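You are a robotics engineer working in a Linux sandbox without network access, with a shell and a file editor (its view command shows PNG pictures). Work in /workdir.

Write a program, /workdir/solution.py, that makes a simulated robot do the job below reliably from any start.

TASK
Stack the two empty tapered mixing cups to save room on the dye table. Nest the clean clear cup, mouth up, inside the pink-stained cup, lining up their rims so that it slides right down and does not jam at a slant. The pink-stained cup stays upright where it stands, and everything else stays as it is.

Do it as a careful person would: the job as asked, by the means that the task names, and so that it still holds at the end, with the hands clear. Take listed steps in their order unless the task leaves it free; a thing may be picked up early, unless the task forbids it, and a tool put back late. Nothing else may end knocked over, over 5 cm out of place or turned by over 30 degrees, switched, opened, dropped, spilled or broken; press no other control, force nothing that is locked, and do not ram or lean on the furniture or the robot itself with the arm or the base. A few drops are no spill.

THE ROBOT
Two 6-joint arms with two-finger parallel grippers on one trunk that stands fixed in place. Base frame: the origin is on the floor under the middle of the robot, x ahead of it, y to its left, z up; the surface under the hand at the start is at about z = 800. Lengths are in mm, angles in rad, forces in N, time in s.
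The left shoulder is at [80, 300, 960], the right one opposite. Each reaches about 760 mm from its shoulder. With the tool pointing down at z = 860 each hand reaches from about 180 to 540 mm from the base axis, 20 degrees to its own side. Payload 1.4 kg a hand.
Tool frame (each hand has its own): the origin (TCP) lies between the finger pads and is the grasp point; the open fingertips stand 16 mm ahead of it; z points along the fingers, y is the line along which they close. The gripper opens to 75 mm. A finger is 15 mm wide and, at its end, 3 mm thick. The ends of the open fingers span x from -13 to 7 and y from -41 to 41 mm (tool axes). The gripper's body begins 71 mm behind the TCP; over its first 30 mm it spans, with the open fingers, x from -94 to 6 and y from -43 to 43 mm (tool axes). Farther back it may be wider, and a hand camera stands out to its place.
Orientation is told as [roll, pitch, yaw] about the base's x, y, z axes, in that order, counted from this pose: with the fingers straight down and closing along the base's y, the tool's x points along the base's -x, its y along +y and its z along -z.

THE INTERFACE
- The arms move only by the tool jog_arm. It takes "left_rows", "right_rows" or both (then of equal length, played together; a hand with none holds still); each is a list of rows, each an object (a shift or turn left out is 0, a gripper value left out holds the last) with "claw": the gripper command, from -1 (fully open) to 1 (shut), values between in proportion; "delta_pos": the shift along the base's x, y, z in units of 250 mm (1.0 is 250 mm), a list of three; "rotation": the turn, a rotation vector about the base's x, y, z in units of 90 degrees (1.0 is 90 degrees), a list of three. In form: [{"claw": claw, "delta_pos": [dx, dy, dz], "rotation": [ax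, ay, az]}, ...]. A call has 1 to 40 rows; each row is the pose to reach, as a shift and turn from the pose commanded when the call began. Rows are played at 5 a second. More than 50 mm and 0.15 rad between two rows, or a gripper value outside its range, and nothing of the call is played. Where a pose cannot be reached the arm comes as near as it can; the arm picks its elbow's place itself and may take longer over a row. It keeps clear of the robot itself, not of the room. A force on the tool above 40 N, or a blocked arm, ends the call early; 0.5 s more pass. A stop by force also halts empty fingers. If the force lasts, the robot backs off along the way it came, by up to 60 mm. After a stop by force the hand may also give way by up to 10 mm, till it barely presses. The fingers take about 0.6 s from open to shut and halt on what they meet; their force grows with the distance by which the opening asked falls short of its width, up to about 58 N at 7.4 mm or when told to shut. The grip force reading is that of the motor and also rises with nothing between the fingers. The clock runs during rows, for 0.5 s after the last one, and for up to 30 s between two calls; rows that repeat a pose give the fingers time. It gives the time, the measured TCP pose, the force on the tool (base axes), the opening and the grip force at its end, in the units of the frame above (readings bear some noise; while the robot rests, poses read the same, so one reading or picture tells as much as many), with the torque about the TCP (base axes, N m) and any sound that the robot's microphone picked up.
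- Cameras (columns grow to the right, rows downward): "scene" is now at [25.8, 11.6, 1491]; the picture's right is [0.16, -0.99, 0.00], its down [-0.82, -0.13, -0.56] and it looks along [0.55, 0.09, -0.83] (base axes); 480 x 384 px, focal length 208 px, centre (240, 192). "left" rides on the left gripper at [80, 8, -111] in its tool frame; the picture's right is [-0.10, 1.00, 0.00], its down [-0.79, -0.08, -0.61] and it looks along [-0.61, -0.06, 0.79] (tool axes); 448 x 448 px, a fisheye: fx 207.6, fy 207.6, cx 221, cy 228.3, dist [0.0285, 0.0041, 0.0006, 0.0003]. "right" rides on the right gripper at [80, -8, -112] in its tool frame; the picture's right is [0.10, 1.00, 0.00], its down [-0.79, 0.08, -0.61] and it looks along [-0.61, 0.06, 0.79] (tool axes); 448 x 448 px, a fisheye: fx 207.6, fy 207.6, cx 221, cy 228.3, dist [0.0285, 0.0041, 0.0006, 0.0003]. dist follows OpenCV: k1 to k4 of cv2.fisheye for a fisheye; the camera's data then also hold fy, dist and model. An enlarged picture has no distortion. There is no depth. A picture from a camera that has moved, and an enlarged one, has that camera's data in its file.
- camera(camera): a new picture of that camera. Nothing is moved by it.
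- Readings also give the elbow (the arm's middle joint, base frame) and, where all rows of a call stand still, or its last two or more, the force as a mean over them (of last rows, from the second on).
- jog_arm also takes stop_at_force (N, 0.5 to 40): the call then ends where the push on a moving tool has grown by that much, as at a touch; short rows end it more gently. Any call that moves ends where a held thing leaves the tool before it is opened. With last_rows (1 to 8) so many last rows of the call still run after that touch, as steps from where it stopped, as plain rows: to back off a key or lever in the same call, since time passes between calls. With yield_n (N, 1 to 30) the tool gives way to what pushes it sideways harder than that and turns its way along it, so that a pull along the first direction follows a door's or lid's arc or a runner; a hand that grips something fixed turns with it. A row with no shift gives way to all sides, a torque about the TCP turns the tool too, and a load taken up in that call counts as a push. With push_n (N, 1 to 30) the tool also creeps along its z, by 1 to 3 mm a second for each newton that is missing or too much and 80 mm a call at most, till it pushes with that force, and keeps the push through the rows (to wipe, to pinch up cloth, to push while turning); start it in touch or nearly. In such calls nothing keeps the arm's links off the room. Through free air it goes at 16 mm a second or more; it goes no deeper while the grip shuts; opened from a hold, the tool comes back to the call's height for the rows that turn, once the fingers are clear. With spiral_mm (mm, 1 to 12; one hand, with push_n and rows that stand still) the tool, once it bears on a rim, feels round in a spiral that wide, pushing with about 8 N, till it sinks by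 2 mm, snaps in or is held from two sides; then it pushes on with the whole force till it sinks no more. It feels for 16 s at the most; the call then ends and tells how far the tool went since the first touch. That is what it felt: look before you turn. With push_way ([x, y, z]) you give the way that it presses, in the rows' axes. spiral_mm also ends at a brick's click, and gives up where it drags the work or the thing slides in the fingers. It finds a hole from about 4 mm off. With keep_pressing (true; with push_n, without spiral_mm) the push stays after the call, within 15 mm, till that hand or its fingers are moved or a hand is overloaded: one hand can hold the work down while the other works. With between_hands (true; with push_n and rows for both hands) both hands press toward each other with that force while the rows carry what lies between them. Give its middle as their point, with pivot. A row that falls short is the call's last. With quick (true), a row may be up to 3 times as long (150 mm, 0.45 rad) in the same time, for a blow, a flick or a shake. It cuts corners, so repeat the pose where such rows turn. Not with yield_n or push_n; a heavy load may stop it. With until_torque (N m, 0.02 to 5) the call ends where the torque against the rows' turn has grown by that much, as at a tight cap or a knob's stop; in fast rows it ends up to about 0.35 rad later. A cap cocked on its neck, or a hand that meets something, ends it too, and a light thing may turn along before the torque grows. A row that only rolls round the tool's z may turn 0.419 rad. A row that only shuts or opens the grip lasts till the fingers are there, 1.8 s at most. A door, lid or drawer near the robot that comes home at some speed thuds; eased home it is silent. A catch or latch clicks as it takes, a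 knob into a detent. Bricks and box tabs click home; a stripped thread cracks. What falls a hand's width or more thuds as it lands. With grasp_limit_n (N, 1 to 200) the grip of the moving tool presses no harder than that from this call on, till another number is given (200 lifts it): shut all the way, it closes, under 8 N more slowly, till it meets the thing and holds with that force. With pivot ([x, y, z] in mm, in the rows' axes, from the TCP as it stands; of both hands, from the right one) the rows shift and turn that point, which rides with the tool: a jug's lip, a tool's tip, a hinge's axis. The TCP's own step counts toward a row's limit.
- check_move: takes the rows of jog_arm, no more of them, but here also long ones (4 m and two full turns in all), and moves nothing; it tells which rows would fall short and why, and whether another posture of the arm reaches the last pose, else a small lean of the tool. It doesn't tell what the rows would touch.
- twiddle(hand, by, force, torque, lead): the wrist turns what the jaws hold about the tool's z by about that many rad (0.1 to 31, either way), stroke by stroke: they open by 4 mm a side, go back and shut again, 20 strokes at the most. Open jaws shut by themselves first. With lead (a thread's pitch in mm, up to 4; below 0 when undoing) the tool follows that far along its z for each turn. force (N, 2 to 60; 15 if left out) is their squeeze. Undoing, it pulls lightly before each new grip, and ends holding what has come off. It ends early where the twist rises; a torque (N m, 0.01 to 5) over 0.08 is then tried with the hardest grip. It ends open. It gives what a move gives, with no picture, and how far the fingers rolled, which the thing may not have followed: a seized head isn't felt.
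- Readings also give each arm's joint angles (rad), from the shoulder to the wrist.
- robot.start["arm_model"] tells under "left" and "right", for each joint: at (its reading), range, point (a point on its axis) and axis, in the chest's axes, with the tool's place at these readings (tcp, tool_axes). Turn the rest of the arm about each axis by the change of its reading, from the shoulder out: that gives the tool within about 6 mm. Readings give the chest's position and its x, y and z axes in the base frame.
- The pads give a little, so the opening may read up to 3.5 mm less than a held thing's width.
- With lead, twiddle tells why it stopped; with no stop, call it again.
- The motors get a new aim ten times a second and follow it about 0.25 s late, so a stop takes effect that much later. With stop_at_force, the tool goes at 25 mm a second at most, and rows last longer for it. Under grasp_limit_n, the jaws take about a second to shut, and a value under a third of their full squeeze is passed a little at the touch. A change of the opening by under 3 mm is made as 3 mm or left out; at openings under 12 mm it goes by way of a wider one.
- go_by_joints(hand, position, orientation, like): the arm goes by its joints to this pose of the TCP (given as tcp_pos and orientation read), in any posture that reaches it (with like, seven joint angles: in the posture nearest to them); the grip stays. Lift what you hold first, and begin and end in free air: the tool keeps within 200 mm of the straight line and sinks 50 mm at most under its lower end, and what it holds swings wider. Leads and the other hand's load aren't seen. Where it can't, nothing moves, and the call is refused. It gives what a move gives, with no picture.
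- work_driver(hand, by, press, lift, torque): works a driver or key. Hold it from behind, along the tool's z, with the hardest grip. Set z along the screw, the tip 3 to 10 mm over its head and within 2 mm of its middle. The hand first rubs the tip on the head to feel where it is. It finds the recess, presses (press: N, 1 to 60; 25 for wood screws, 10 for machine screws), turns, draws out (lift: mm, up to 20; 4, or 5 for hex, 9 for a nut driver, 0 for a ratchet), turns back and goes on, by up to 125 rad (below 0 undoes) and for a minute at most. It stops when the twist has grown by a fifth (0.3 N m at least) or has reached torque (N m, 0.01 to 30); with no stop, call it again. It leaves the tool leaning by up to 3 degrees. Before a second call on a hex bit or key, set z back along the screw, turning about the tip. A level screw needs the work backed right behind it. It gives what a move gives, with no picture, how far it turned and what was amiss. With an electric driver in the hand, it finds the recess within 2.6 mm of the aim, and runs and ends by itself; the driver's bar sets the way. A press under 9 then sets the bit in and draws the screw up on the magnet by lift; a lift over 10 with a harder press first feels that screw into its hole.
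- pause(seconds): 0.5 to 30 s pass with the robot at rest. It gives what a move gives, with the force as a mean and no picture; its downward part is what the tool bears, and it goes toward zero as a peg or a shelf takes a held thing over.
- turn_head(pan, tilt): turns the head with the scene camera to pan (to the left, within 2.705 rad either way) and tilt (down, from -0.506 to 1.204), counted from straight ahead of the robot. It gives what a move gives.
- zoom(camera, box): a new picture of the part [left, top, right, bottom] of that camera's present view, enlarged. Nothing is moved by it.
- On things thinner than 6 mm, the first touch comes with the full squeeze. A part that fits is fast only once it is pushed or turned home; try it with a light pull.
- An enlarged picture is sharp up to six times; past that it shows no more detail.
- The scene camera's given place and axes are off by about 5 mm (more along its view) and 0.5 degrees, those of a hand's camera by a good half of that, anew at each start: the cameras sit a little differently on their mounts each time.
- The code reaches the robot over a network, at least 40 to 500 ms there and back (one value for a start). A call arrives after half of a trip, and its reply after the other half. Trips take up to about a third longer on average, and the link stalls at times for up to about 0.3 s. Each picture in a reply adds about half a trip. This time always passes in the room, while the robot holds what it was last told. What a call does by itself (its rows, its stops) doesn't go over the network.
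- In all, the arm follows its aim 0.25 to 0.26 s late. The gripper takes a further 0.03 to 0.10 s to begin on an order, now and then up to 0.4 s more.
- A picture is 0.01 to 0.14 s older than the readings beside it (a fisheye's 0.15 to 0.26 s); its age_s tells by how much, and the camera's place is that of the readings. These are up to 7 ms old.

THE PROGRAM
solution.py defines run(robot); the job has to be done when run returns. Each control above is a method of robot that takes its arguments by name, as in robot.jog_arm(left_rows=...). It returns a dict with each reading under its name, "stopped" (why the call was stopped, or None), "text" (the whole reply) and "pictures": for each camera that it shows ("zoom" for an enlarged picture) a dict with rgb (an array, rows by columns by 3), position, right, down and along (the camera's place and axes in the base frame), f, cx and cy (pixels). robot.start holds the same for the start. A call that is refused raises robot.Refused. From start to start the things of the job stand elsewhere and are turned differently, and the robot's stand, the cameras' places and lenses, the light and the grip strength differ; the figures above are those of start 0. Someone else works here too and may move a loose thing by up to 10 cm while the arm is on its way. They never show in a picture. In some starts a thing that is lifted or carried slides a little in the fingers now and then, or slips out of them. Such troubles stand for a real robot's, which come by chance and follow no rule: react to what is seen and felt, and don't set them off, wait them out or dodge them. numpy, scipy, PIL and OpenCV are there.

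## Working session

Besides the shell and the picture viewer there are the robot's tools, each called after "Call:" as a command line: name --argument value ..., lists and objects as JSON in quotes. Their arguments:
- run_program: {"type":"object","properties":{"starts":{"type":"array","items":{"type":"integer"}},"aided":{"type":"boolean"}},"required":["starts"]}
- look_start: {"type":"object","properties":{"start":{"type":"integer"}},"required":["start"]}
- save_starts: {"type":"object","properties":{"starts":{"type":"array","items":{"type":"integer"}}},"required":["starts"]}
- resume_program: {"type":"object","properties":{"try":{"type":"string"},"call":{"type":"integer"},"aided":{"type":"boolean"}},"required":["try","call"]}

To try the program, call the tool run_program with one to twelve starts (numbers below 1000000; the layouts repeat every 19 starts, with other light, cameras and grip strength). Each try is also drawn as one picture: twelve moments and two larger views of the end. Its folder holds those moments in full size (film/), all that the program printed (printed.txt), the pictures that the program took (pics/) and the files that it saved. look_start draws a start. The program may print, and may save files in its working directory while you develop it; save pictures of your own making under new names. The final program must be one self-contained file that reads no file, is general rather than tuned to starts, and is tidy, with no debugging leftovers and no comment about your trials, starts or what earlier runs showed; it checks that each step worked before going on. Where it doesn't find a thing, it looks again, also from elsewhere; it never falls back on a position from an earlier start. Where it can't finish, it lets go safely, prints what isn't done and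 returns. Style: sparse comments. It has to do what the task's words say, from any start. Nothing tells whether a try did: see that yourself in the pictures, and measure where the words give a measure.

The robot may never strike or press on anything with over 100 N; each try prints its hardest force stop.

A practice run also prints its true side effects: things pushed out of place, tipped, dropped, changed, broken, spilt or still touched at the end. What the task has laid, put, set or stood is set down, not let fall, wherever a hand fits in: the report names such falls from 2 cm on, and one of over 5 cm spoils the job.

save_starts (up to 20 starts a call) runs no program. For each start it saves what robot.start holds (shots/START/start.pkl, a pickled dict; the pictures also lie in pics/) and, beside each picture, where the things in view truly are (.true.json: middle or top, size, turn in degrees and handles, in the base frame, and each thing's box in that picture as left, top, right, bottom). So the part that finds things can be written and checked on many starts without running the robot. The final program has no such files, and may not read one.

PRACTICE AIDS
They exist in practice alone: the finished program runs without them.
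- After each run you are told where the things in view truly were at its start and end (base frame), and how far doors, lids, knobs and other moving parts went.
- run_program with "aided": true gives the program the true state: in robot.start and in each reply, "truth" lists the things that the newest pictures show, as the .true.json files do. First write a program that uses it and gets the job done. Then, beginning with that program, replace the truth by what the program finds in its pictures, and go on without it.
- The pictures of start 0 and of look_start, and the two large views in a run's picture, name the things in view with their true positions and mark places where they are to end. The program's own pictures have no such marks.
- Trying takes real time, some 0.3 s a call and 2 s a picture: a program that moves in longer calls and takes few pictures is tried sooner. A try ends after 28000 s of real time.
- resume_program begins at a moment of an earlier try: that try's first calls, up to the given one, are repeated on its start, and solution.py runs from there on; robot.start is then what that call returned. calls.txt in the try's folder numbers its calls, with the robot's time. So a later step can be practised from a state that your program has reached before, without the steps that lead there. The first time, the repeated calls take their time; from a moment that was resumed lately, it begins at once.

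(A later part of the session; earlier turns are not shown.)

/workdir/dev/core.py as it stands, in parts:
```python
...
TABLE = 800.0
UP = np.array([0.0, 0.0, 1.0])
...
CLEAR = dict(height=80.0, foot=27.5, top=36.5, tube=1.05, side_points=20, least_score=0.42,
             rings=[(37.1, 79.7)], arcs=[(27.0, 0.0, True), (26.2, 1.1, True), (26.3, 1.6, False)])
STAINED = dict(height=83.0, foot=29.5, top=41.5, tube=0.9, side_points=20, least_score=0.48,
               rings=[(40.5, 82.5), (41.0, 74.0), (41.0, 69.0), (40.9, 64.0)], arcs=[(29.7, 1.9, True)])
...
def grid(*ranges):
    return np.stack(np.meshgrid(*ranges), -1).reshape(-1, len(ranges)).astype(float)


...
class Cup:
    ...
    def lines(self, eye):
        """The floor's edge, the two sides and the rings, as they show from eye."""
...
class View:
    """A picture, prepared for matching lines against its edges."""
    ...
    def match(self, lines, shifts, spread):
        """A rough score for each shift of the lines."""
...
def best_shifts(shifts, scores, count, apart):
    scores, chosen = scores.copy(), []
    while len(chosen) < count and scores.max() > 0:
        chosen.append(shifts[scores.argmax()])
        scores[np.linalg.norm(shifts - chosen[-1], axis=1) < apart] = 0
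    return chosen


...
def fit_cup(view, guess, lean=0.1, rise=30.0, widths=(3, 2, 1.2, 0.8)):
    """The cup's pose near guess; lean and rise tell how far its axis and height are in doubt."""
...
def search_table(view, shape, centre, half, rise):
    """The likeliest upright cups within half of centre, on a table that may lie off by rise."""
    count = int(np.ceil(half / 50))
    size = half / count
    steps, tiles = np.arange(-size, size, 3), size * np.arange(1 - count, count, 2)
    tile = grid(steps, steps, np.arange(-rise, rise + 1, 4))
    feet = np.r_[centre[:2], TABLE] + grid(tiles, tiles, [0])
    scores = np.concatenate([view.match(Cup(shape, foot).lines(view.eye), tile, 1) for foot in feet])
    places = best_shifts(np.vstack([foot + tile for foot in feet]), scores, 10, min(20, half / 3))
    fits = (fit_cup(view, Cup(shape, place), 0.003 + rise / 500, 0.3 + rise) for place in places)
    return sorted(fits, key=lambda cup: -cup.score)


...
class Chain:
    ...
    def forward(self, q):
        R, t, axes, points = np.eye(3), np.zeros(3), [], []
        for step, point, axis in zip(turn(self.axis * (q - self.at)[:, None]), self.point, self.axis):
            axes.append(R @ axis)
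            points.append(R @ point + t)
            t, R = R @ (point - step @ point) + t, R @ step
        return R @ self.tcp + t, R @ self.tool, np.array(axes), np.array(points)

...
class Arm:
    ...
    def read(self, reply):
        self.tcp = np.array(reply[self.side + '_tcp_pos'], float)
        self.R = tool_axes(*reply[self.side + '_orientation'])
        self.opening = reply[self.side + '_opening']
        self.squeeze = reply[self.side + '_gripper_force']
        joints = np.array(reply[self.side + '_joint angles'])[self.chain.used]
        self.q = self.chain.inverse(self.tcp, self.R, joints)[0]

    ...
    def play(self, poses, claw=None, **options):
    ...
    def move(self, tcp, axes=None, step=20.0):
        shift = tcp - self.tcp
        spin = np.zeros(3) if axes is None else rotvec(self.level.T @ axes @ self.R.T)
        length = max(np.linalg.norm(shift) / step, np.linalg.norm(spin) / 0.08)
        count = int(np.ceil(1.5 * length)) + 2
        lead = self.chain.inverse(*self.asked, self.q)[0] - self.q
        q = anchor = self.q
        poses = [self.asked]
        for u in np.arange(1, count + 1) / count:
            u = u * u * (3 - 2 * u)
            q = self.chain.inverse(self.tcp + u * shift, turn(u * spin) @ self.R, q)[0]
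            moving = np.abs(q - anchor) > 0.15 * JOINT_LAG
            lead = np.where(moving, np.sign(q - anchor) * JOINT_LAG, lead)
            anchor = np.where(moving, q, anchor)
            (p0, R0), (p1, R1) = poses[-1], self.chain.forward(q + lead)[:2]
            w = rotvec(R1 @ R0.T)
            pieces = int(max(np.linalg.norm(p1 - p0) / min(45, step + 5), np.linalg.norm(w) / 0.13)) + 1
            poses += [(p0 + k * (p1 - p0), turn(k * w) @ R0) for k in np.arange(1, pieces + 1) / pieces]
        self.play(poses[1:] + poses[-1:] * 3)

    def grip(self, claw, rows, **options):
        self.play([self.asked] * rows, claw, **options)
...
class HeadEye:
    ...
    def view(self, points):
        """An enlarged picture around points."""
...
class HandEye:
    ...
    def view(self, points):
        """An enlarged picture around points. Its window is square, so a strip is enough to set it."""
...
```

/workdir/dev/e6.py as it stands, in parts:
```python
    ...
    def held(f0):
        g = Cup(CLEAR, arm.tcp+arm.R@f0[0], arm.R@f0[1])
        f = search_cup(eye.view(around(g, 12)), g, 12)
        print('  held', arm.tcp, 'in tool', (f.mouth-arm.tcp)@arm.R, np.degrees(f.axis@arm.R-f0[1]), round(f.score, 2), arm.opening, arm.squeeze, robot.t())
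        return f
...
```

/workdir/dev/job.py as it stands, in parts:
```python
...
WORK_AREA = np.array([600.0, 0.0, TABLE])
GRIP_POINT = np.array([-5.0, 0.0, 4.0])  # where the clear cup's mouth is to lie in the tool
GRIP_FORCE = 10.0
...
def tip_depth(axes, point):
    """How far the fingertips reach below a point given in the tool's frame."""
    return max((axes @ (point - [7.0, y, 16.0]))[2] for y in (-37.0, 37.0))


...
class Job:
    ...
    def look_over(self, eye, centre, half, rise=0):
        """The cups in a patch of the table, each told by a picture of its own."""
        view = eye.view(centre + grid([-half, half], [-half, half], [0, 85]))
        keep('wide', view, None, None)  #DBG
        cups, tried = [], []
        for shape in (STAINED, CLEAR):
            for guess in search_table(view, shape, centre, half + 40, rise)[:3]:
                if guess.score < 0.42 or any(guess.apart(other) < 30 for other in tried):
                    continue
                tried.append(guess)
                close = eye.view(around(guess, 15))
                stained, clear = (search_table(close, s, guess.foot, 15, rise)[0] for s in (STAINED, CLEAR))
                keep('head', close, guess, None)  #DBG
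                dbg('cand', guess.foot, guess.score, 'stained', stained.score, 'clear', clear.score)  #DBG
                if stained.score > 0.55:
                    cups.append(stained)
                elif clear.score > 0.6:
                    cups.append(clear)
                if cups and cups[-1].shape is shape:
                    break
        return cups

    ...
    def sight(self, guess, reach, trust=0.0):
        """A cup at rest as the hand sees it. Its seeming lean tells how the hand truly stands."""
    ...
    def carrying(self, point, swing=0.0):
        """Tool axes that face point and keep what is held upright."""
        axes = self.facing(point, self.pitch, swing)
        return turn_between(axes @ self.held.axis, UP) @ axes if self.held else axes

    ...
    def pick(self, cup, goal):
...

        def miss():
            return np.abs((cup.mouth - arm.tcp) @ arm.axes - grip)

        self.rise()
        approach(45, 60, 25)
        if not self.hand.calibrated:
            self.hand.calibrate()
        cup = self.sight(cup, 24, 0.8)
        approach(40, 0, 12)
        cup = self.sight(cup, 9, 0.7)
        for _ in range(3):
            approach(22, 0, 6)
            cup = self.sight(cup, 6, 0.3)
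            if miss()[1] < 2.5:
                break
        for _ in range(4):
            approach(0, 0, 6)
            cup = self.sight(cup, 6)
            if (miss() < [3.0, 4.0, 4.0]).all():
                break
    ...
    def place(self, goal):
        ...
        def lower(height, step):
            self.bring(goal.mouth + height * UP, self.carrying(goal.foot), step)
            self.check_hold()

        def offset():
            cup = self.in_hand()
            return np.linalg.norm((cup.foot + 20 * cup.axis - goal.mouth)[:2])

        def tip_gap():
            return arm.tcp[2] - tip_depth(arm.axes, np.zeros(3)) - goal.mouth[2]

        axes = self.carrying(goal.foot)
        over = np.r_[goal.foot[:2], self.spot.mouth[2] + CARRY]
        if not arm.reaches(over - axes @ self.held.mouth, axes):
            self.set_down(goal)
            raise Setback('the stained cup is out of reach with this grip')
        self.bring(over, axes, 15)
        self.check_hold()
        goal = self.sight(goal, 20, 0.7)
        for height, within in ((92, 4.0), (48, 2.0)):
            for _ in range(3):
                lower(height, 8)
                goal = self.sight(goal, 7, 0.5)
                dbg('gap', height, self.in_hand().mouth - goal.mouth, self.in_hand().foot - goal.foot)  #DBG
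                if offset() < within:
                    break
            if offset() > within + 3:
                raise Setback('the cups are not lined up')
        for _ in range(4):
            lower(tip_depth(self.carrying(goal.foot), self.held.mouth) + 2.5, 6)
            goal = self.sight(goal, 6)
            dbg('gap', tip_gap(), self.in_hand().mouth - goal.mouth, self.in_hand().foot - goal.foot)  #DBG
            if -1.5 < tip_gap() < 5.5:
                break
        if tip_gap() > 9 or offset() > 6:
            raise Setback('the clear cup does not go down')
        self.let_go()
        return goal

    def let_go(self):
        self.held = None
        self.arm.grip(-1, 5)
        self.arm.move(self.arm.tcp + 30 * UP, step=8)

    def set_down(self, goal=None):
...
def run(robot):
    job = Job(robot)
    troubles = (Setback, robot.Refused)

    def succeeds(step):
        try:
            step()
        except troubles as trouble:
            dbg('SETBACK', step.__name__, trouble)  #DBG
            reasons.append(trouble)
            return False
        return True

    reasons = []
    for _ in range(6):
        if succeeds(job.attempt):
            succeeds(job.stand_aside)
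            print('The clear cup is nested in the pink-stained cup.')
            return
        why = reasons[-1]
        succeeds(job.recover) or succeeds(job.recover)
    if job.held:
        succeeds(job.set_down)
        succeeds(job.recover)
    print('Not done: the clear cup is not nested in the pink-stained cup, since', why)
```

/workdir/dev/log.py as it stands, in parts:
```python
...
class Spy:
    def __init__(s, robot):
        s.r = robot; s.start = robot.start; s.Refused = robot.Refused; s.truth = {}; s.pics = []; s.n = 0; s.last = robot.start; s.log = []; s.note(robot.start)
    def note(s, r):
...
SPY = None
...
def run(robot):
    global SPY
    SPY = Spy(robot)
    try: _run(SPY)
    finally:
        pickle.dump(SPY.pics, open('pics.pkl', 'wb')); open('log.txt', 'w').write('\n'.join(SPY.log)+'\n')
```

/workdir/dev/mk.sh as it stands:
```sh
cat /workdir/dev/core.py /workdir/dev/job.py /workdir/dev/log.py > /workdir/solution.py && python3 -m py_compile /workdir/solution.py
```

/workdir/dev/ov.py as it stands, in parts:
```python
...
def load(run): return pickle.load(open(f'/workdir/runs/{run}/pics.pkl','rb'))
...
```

```bash
cd /workdir; cat runs/014_start30/log.txt; echo; cat runs/015_start30/log.txt; cat dev/e9.py; for s in 21 24 26 28 29; do echo == $s; grep -E "held|gap|inside" runs/014_start$s/log.txt | tail -6; done
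```

```text
4 cand [605.9  45.6 800. ] 0.68 stained 0.72 clear 0.54 [c [452, -99, 840] t0] [s [599, 36, 841] t0]
5 cand [458.2 -90.1 800. ] 0.84 stained 0.28 clear 0.80 [c [452, -99, 840] t0] [s [599, 36, 841] t0]
5 pitch 64.00 [ 0.7 -0.7 -0. ] [c [452, -99, 840] t0] [s [599, 36, 841] t0]
8 calib 0.83 [ 1.  -1.5 -6.2] [c [452, -99, 840] t0] [s [599, 36, 841] t0]
9 sight clear mouth [ 454.8 -108.   891. ] off [ -3.6 -17.7  10.9] lean [-2.7  0.6] tool [ 10.1 -17.1  74.2] 0.64 [c [452, -99, 840] t0] [s [599, 36, 841] t0]
11 sight clear mouth [ 451.9 -108.8  890.9] off [-1.1 -1.2  1.8] lean [-0.8 -0.4] tool [-28.8  -3.   39. ] 0.60 [c [452, -99, 840] t0] [s [599, 36, 841] t0]
13 sight clear mouth [ 451.7 -108.9  890.8] off [-0.2 -0.2  0.2] lean [-0.2 -0.2] tool [-19.4  -1.5  23.2] 0.56 [c [452, -99, 840] t0] [s [599, 36, 841] t0]
15 sight clear mouth [ 451.9 -111.4  891.2] off [ 0.2 -2.5  0.4] lean [ 0.1 -0. ] tool [-7.8 -1.4  5.3] 0.55 [c [454, -101, 840] t0] [s [599, 36, 841] t0]
17 held [ 447.2 -104.9  886.5] tool [-7.9  0.1  5.2] lean [-0.1 -0.1] [ -0.3 -25.5] 0.65 70.60 6.60 [c [455, -100, 840] t0] [s [599, 36, 841] t0]
19 held [ 446.9 -104.7  908.4] tool [-7.9  0.2  5.2] lean [-0.1 -0.2] [ -0.2 -25.6] 0.66 70.60 7.00 [c [454, -100, 861] t0] [s [599, 36, 841] t0]
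21 held [ 447.  -103.8  996.2] tool [-8.   0.   5.3] lean [-0.1 -0.5] [ -0.4 -25.5] 0.60 70.60 6.80 [c [453, -100, 949] t0] [s [599, 36, 841] t0]
23 held [596.9  47.5 992. ] tool [-9.  -0.2  5.8] lean [1.4 0.9] [  0.8 -25.1] 0.61 69.40 7.20 [c [603, 47, 949] t3] [s [599, 36, 841] t0]
24 sight stained mouth [599.2  34.6 891.1] off [ -6. -11.   8.] lean [ 0.3 -1.5] tool [86.7 -9.7 52.4] 0.61 [c [603, 47, 949] t3] [s [599, 36, 841] t0]
26 held [591.2  38.  973.3] tool [-8.9 -0.1  5.7] lean [ 0.7 -0. ] [  0.9 -25.3] 0.64 69.40 7.30 [c [598, 42, 930] t1] [s [599, 36, 841] t0]
27 sight stained mouth [598.2  29.6 891.3] off [-1.8 -3.2 -0. ] lean [-0.1 -0.7] tool [68.5 -5.2 45.8] 0.65 [c [598, 42, 930] t1] [s [599, 36, 841] t0]
27 gap 92 [ 0.9  4.5 87.2] [-0.3  4.1 90.2] [c [598, 42, 930] t1] [s [599, 36, 841] t0]
29 held [589.6  35.1 974.7] tool [-8.9 -0.   5.7] lean [ 0.5 -0.2] [  0.9 -25.4] 0.64 69.40 7.40 [c [597, 39, 931] t1] [s [599, 36, 841] t0]
30 sight stained mouth [598.5  29.3 892.6] off [0.2 0.1 1.2] lean [-0.2 -0.3] tool [68.7 -2.4 46.4] 0.64 [c [597, 39, 931] t1] [s [599, 36, 841] t0]
30 gap 92 [-0.9  1.6 87.6] [-1.9  1.7 90.6] [c [597, 39, 931] t1] [s [599, 36, 841] t0]
32 held [588.8  32.7 931.8] tool [-8.9 -0.1  5.8] lean [ 0.7 -0.5] [  0.8 -25.3] 0.63 69.40 7.30 [c [596, 37, 889] t1] [s [599, 36, 841] t0]
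33 sight stained mouth [598.2  28.6 891.6] off [-0.4 -0.6 -1. ] lean [-0.3 -0.2] tool [31.  -0.  27.3] 0.65 [c [596, 37, 888] t1] [s [599, 36, 841] t0]
33 gap 48 [-1.3 -0.2 45.3] [-2.7  0.2 48.3] [c [596, 37, 888] t1] [s [599, 36, 841] t0]
35 held [589.1  33.9 931.2] tool [-8.8 -0.1  5.7] lean [0.5 0. ] [  0.9 -25.3] 0.62 69.40 7.40 [c [595, 36, 887] t1] [s [599, 36, 841] t0]
36 sight stained mouth [598.9  30.4 892.7] off [0.7 1.8 1.1] lean [-0.5 -0.2] tool [29.8  0.8 26.4] 0.66 [c [595, 36, 887] t1] [s [599, 36, 841] t0]
36 gap 48 [-1.6 -0.6 43.9] [-2.9 -0.9 46.9] [c [595, 36, 887] t1] [s [599, 36, 841] t0]
38 held [591.1  35.5 934.2] tool [-8.9 -0.1  5.8] lean [0.2 0. ] [  0.9 -25.2] 0.63 69.40 7.00 [c [597, 37, 890] t1] [s [599, 36, 841] t0]
39 sight stained mouth [599.4  31.5 892.7] off [0.6 1.1 0.1] lean [-0.3 -0.2] tool [33.3 -0.5 26.5] 0.65 [c [598, 37, 890] t1] [s [599, 36, 841] t0]
39 gap 48 [-0.  -0.3 47. ] [-0.7 -0.5 50. ] [c [598, 37, 890] t1] [s [599, 36, 841] t0]
41 held [590.4  35.8 906.1] tool [-9.  -0.1  5.9] lean [ 0.5 -0.4] [  0.9 -25.1] 0.65 69.40 7.10 [c [597, 38, 863] t1] [s [598, 37, 841] t0]
42 sight stained mouth [597.8  31.7 891.5] off [-1.6  0.2 -1.2] lean [-0.1  0.1] tool [ 9.2 -0.7 14.1] 0.61 [c [597, 38, 863] t1] [s [598, 37, 841] t0]
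42 gap 0.54 [ 0.9 -0.1 19.9] [-0.2  0.3 22.9] [c [597, 38, 863] t1] [s [598, 37, 841] t0]
46 sight stained mouth [612.5  37.2 897.1] off [14.8  5.5  5.7] lean [1.5 0.4] tool [28.5 11.4 70.2] 0.31 [c [608, 53, 836] t82] [s [603, 46, 835] t81]
46 SETBACK attempt a cup is not where it was seen [c [608, 53, 836] t82] [s [603, 46, 835] t81]
57 cand [ 383.4 -210.2  800.1] 0.46 stained 0.39 clear 0.44 [c [608, 53, 836] t82] [s [603, 46, 835] t81]
68 cand [ 404.6 -239.1  805. ] 0.48 stained 0.31 clear 0.38 [c [608, 53, 836] t82] [s [603, 46, 835] t81]
69 cand [ 387.  -202.2  783.7] 0.53 stained 0.36 clear 0.49 [c [608, 53, 836] t82] [s [603, 46, 835] t81]
70 cand [396.9 -80.6 821.1] 0.50 stained 0.39 clear 0.47 [c [608, 53, 836] t82] [s [603, 46, 835] t81]
73 cand [393.8 -24.1 825.6] 0.46 stained 0.30 clear 0.40 [c [608, 53, 836] t82] [s [603, 46, 835] t81]
74 SETBACK attempt the pink-stained cup is not in sight [c [608, 53, 836] t82] [s [603, 46, 835] t81]
84 cand [ 383.6 -210.2  800.1] 0.47 stained 0.37 clear 0.43 [c [608, 53, 836] t82] [s [603, 46, 835] t81]
95 cand [ 388.6 -224.7  806.3] 0.45 stained 0.35 clear 0.49 [c [608, 53, 836] t82] [s [603, 46, 835] t81]
96 cand [ 389.8 -262.1  802. ] 0.43 stained 0.31 clear 0.40 [c [608, 53, 836] t82] [s [603, 46, 835] t81]
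97 cand [386.1 -94.2 818.9] 0.47 stained 0.35 clear 0.46 [c [608, 53, 836] t82] [s [603, 46, 835] t81]
99 cand [ 850.4 -222.2  834.8] 0.51 stained 0.18 clear 0.30 [c [608, 53, 836] t82] [s [603, 46, 835] t81]
101 cand [401.6 -27.  820.7] 0.49 stained 0.29 clear 0.44 [c [608, 53, 836] t82] [s [603, 46, 835] t81]
102 cand [430.  -47.4 819.8] 0.43 stained 0.27 clear 0.31 [c [608, 53, 836] t82] [s [603, 46, 835] t81]
103 SETBACK attempt the pink-stained cup is not in sight [c [608, 53, 836] t82] [s [603, 46, 835] t81]
113 cand [ 383.5 -210.2  800.1] 0.47 stained 0.38 clear 0.45 [c [608, 53, 836] t82] [s [603, 46, 835] t81]
124 cand [ 404.4 -240.5  805.1] 0.46 stained 0.35 clear 0.39 [c [608, 53, 836] t82] [s [603, 46, 835] t81]
125 cand [ 386.8 -196.1  792.7] 0.50 stained 0.33 clear 0.47 [c [608, 53, 836] t82] [s [603, 46, 835] t81]
126 cand [396.1 -84.7 822.7] 0.48 stained 0.34 clear 0.44 [c [608, 53, 836] t82] [s [603, 46, 835] t81]
129 cand [394.3 -18.8 827.6] 0.48 stained 0.31 clear 0.40 [c [608, 53, 836] t82] [s [603, 46, 835] t81]
130 cand [423.1  12.3 827.1] 0.42 stained 0.31 clear 0.29 [c [608, 53, 836] t82] [s [603, 46, 835] t81]
131 SETBACK attempt the pink-stained cup is not in sight [c [608, 53, 836] t82] [s [603, 46, 835] t81]
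141 cand [ 383.5 -210.2  800.1] 0.47 stained 0.38 clear 0.43 [c [608, 53, 836] t82] [s [603, 46, 835] t81]
152 cand [ 401.6 -223.6  806.9] 0.47 stained 0.33 clear 0.48 [c [608, 53, 836] t82] [s [603, 46, 835] t81]
153 cand [ 385.1 -102.6  817. ] 0.51 stained 0.38 clear 0.43 [c [608, 53, 836] t82] [s [603, 46, 835] t81]
154 cand [ 385.1 -196.8  792.1] 0.51 stained 0.33 clear 0.47 [c [608, 53, 836] t82] [s [603, 46, 835] t81]
157 cand [393.3 -19.5 828.7] 0.48 stained 0.31 clear 0.40 [c [608, 53, 836] t82] [s [603, 46, 835] t81]
158 SETBACK attempt the pink-stained cup is not in sight [c [608, 53, 836] t82] [s [603, 46, 835] t81]
168 cand [ 383.5 -210.2  800.1] 0.46 stained 0.38 clear 0.44 [c [608, 53, 836] t82] [s [603, 46, 835] t81]
179 cand [ 387.3 -227.1  805.4] 0.47 stained 0.35 clear 0.48 [c [608, 53, 836] t82] [s [603, 46, 835] t81]
180 cand [384.8 -93.4 818.1] 0.51 stained 0.34 clear 0.46 [c [608, 53, 836] t82] [s [603, 46, 835] t81]
182 cand [ 849.6 -225.1  834.9] 0.52 stained 0.14 clear 0.32 [c [608, 53, 836] t82] [s [603, 46, 835] t81]
184 cand [392.7 -20.1 826.5] 0.49 stained 0.29 clear 0.41 [c [608, 53, 836] t82] [s [603, 46, 835] t81]
186 cand [672.2  -4.5 763.6] 0.43 stained 0.29 clear 0.32 [c [608, 53, 836] t82] [s [603, 46, 835] t81]
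186 SETBACK attempt the pink-stained cup is not in sight [c [608, 53, 836] t82] [s [603, 46, 835] t81]


def _run(robot):
    def snap(tag):
        r = robot.zoom(camera='left', box=[222, 90, 224, 330]); p = r['pictures']['zoom']
        cv2.imwrite(tag+'.png', p['rgb'][::-1, ::-1, ::-1])
        l = robot.last; print(tag, l['left_tcp_pos'], l['left_opening'], l['left_gripper_force'], l['left_force'], robot.t(), robot.t('stained'))
    robot.pause(seconds=0.5); snap('a')
    robot.jog_arm(left_rows=[{'claw': -1}]*5); snap('b')
    for i in range(4):
        robot.jog_arm(left_rows=[{'delta_pos': [0, 0, k*4/250]} for k in (1, 2, 3, 3, 3)]); snap('c%d' % i)
== 21
33 gap 48 [-1.8  1.2 42.4] [-3.4  2.1 45.4] [c [594, -15, 885] t1] [s [598, -18, 841] t0]
35 held [593.8 -16.1 926.1] tool [-5.1  0.2  4.1] lean [ 0.3 -0.3] [ -0.1 -21.7] 0.63 69.10 9.20 [c [595, -17, 887] t1] [s [598, -18, 841] t0]
36 gap 48 [-1.6 -0.1 44.5] [-3.   0.5 47.5] [c [595, -17, 888] t1] [s [598, -18, 841] t0]
38 held [595.6 -14.3 898. ] tool [-5.1  0.1  4.2] lean [ 0.4 -0.2] [ -0.2 -21.7] 0.64 69.10 8.50 [c [595, -18, 860] t1] [s [596, -17, 841] t0]
39 gap 1.66 [ 1.9 -2.2 17.5] [ 0.3 -1.8 20.5] [c [595, -18, 860] t1] [s [596, -17, 841] t0]
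44 inside (array([ 1.1, -1. ,  6. ]), array([-0.7, -0.1]), 0.72) [c [596, -17, 849] t0] [s [596, -17, 841] t0]
== 24
32 gap 92 [-1.3  1.7 88.9] [-2.2  2.5 91.9] [c [645, 53, 932] t1] [s [648, 51, 841] t0]
34 held [642.   49.3 927.9] tool [-6.5 -0.2  3.6] lean [0.3 0. ] [ -0.1 -25.5] 0.63 71.50 7.80 [c [645, 50, 888] t1] [s [648, 51, 841] t0]
35 gap 48 [-0.7 -1.4 44.6] [-1.4 -1.2 47.6] [c [645, 50, 888] t1] [s [648, 51, 841] t0]
37 held [643.   51.7 901.9] tool [-6.6 -0.1  3.8] lean [ 0.1 -0.1] [ -0.  -25.4] 0.68 71.50 8.30 [c [646, 50, 862] t0] [s [647, 51, 841] t0]
38 gap 1.55 [ 1.2 -1.8 19.1] [ 0.8 -1.5 22.1] [c [646, 50, 862] t0] [s [647, 51, 841] t0]
43 inside (array([ 0.5, -0.6,  6.1]), array([ 0.1, -0.4]), 0.78) [c [647, 51, 849] t0] [s [647, 51, 841] t0]
== 26
33 gap 48 [-2.1  1.4 41.9] [-3.2  1.5 44.9] [c [634, -13, 885] t1] [s [638, -15, 841] t0]
35 held [630.5 -16.4 937.5] tool [-5.5 -0.   3.9] lean [ 0.1 -0. ] [ -0.1 -25.4] 0.62 69.60 8.80 [c [636, -15, 889] t0] [s [638, -15, 841] t0]
36 gap 48 [-0.2 -0.6 45.6] [-0.4 -0.7 48.6] [c [636, -15, 889] t0] [s [638, -15, 841] t0]
38 held [630.2 -14.9 910.3] tool [-5.5  0.   3.8] lean [ 0.3 -0.1] [ -0.1 -25.5] 0.69 69.60 8.40 [c [635, -14, 862] t0] [s [637, -15, 841] t0]
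39 gap 1.91 [ 0.4 -0.6 18.7] [-0.1 -0.6 21.7] [c [635, -14, 862] t0] [s [637, -15, 841] t0]
44 inside (array([ 1. , -0.8,  5.6]), array([-0.3, -0.2]), 0.79) [c [637, -15, 849] t0] [s [637, -15, 841] t0]
== 28
34 gap 48 [-1.9  1.3 43.9] [-3.2  1.9 47. ] [c [591, 50, 887] t1] [s [593, 48, 841] t0]
36 held [590.6  48.5 921. ] tool [-6.8 -0.3  2.9] lean [0.4 0.1] [  0.2 -25.7] 0.58 70.90 7.00 [c [592, 49, 887] t0] [s [593, 48, 841] t0]
37 gap 48 [-0.8  0.9 44.6] [-1.6  1.  47.6] [c [592, 49, 887] t0] [s [593, 48, 841] t0]
39 held [590.9  48.1 896.1] tool [-6.9 -0.5  3.2] lean [ 0.5 -0.4] [  0.  -25.3] 0.61 70.90 6.70 [c [593, 49, 863] t0] [s [593, 48, 842] t0]
40 gap 1.45 [ 1.4 -0.7 19.7] [ 0.8 -0.  22.7] [c [593, 49, 863] t0] [s [593, 48, 841] t0]
45 inside (array([-2.5,  0.7,  6.5]), array([0.4, 0.2]), 0.77) [c [593, 48, 849] t0] [s [593, 48, 841] t0]
== 29
30 gap 92 [-1.4  1.5 88.1] [-1.8  1.7 91.1] [c [619, 98, 931] t1] [s [622, 96, 841] t0]
32 held [608.7  88.2 942.3] tool [-5.9  0.4  2.6] lean [ 0.6 -0.3] [ -0.6 -26.5] 0.60 69.90 10.80 [c [619, 97, 889] t1] [s [622, 96, 841] t0]
33 gap 48 [-1.2  0.2 45.4] [-1.8  0.6 48.5] [c [619, 97, 888] t1] [s [622, 96, 841] t0]
35 held [609.3  90.2 915.6] tool [-6.   0.3  2.8] lean [ 0.1 -0.4] [ -0.8 -26.4] 0.63 69.90 11.00 [c [619, 97, 862] t1] [s [621, 97, 841] t0]
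36 gap 1.20 [ 1.  -1.4 19.2] [ 1.1 -0.7 22.2] [c [619, 97, 862] t1] [s [621, 97, 841] t0]
41 inside (array([ 1.8, -1.1,  6.3]), array([ 0.5, -0.2]), 0.74) [c [621, 96, 850] t1] [s [621, 97, 841] t0]
```

```bash
cd /workdir; cat > dev/t3.py <<'EOF'
import sys,glob,pickle
exec(open('/workdir/dev/ov.py').read().split("if __name__")[0])
def search_table2(view, shape, centre, half, lean, rise):
    steps = np.arange(-half, half, 3)
    tile = grid(steps, steps, [0])
    foot=np.r_[centre[:2], TABLE]
    scores = view.match(Cup(shape, foot).lines(view.eye), tile, 1)
    places = best_shifts(foot+tile, scores, 10, min(20, half / 3))
    fits = (fit_cup(view, Cup(shape, place), lean, rise) for place in places)
    return sorted(fits, key=lambda cup: -cup.score)
for run in sorted(glob.glob('/workdir/runs/01[34]_*')):
    D=pickle.load(open(run+'/pics.pkl','rb'))
    n=0
    for d in D:
        if d['tag']!='head' or 'dist' in d['pic'] or d['pic']['rgb'].shape[0]==d['pic']['rgb'].shape[1]: continue
        n+=1
        if n>5: break
        v=View(d['pic']); g=d['guess']['foot']
        t=min(d['truth'].items(), key=lambda kv: np.linalg.norm(np.array(kv[1]['centre'][:2])-g[:2]))
        dist=np.linalg.norm(np.array(t[1]['centre'][:2])-g[:2])
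        out=[]
        for lean,rise in ((0.003,0.3),(0.01,3),(0.02,8),(0.02,20)):
            a=[search_table2(v,s,g,15,lean,rise)[0] for s in (STAINED,CLEAR)]
            out.append('%.2f/%.2f'%(a[0].score,a[1].score))
        print(run[-11:],d['call'],t[0] if dist<30 else 'none', int(dist), *out, 'f%.0f'%d['pic']['f'])
EOF
python3 dev/t3.py
```

```text
/013_start0 4 clear 8 0.25/0.69 0.29/0.75 0.48/0.75 0.49/0.75 f1248
/013_start0 5 stained 9 0.68/0.52 0.73/0.56 0.73/0.58 0.73/0.58 f1248
/013_start1 4 clear 7 0.28/0.76 0.33/0.78 0.52/0.78 0.52/0.78 f1076
/013_start1 5 stained 7 0.71/0.52 0.72/0.54 0.72/0.56 0.71/0.61 f1076
013_start12 4 clear 3 0.28/0.79 0.32/0.80 0.52/0.80 0.51/0.80 f1146
013_start12 5 stained 4 0.71/0.53 0.71/0.54 0.72/0.55 0.71/0.57 f1146
/013_start6 4 clear 6 0.29/0.71 0.36/0.79 0.52/0.79 0.52/0.78 f1168
/013_start6 5 stained 6 0.68/0.53 0.73/0.53 0.73/0.57 0.72/0.58 f1168
014_start21 4 stained 17 0.64/0.53 0.68/0.54 0.67/0.55 0.67/0.57 f1361
014_start21 5 clear 15 0.27/0.67 0.28/0.72 0.46/0.72 0.46/0.72 f1361
014_start24 4 stained 19 0.56/0.52 0.68/0.54 0.67/0.54 0.67/0.59 f1163
014_start24 5 clear 14 0.33/0.63 0.34/0.79 0.52/0.80 0.52/0.80 f1163
014_start26 4 stained 2 0.73/0.54 0.75/0.57 0.74/0.62 0.75/0.62 f1080
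014_start26 5 clear 3 0.27/0.78 0.30/0.80 0.52/0.80 0.53/0.80 f1080
014_start28 4 stained 5 0.70/0.55 0.71/0.56 0.69/0.55 0.70/0.60 f1396
014_start28 5 clear 5 0.27/0.75 0.31/0.78 0.38/0.79 0.50/0.78 f1396
014_start29 4 stained 7 0.76/0.54 0.78/0.56 0.78/0.58 0.78/0.61 f1143
014_start29 5 clear 5 0.28/0.76 0.31/0.80 0.52/0.80 0.53/0.80 f1143
014_start30 4 stained 11 0.72/0.54 0.73/0.57 0.74/0.58 0.74/0.60 f1206
014_start30 5 clear 10 0.28/0.80 0.35/0.80 0.52/0.80 0.52/0.80 f1206
014_start30 57 none 337 0.39/0.44 0.41/0.46 0.41/0.46 0.41/0.46 f1206
014_start30 84 none 337 0.37/0.43 0.41/0.46 0.41/0.46 0.41/0.47 f1206
014_start30 113 none 337 0.38/0.45 0.41/0.45 0.41/0.47 0.41/0.46 f1206
```

```bash
cd /workdir; python3 - <<'EOF'
import re
c=open('dev/core.py').read()
c=c.replace("0.003 + rise / 500, 0.3 + rise)","0.01 + rise / 500, 3 + rise)")
c=c.replace("""        poses = [self.asked]
        for u in np.arange(1, count + 1) / count:""","""        poses = [self.asked]
        q0, lead0 = q, lead  #DBG
        for u in np.arange(1, count + 1) / count:""")
c=c.replace("""        self.play(poses[1:] + poses[-1:] * 3)
""","""        self.play(poses[1:] + poses[-1:] * 3)
        SPY.moves.append(dict(q0=q0, lead0=lead0, q1=q, lead=lead, got=self.q, tcp=tcp, at=self.tcp, n=SPY.n))  #DBG
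""")
open('dev/core.py','w').write(c)
l=open('dev/log.py').read()
l=l.replace("s.pics = [];","s.pics = []; s.moves = [];").replace("pickle.dump(SPY.pics, open('pics.pkl', 'wb'));","pickle.dump(SPY.pics, open('pics.pkl', 'wb')); pickle.dump(SPY.moves, open('moves.pkl', 'wb'));")
open('dev/log.py','w').write(l)
j=open('dev/job.py').read()
j=j.replace("GRIP_POINT = np.array([-5.0, 0.0, 4.0])","GRIP_POINT = np.array([-3.0, 0.0, 5.5])")
j=j.replace("""            lower(tip_depth(self.carrying(goal.foot), self.held.mouth) + 2.5, 6)""","""            lower(tip_depth(self.carrying(goal.foot), self.held.mouth) + 8, 6)""")
j=j.replace("if -1.5 < tip_gap() < 5.5:","if 4.5 < tip_gap() < 9.5:").replace("if tip_gap() > 9 or offset() > 6:","if tip_gap() > 14 or offset() > 6:")
j=j.replace("""        self.arm.move(self.arm.tcp + 30 * UP, step=8)
""","""        self.arm.move(self.arm.tcp - 35 * forward(self.arm.axes) + 8 * UP, step=8)
""")
j=j.replace("if stained.score > 0.55:","if stained.score > 0.56:").replace("elif clear.score > 0.6:","elif clear.score > 0.62:")
j=j.replace("cup = self.sight(cup, 24, 0.8)","cup = self.sight(cup, 28, 0.8)").replace("goal = self.sight(goal, 20, 0.7)","goal = self.sight(goal, 24, 0.7)")
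j=j.replace("for _ in range(6):\n        if succeeds(job.attempt)","for _ in range(3):\n        if succeeds(job.attempt)")
open('dev/job.py','w').write(j)
EOF
sh dev/mk.sh
```

```text
(no output)
```

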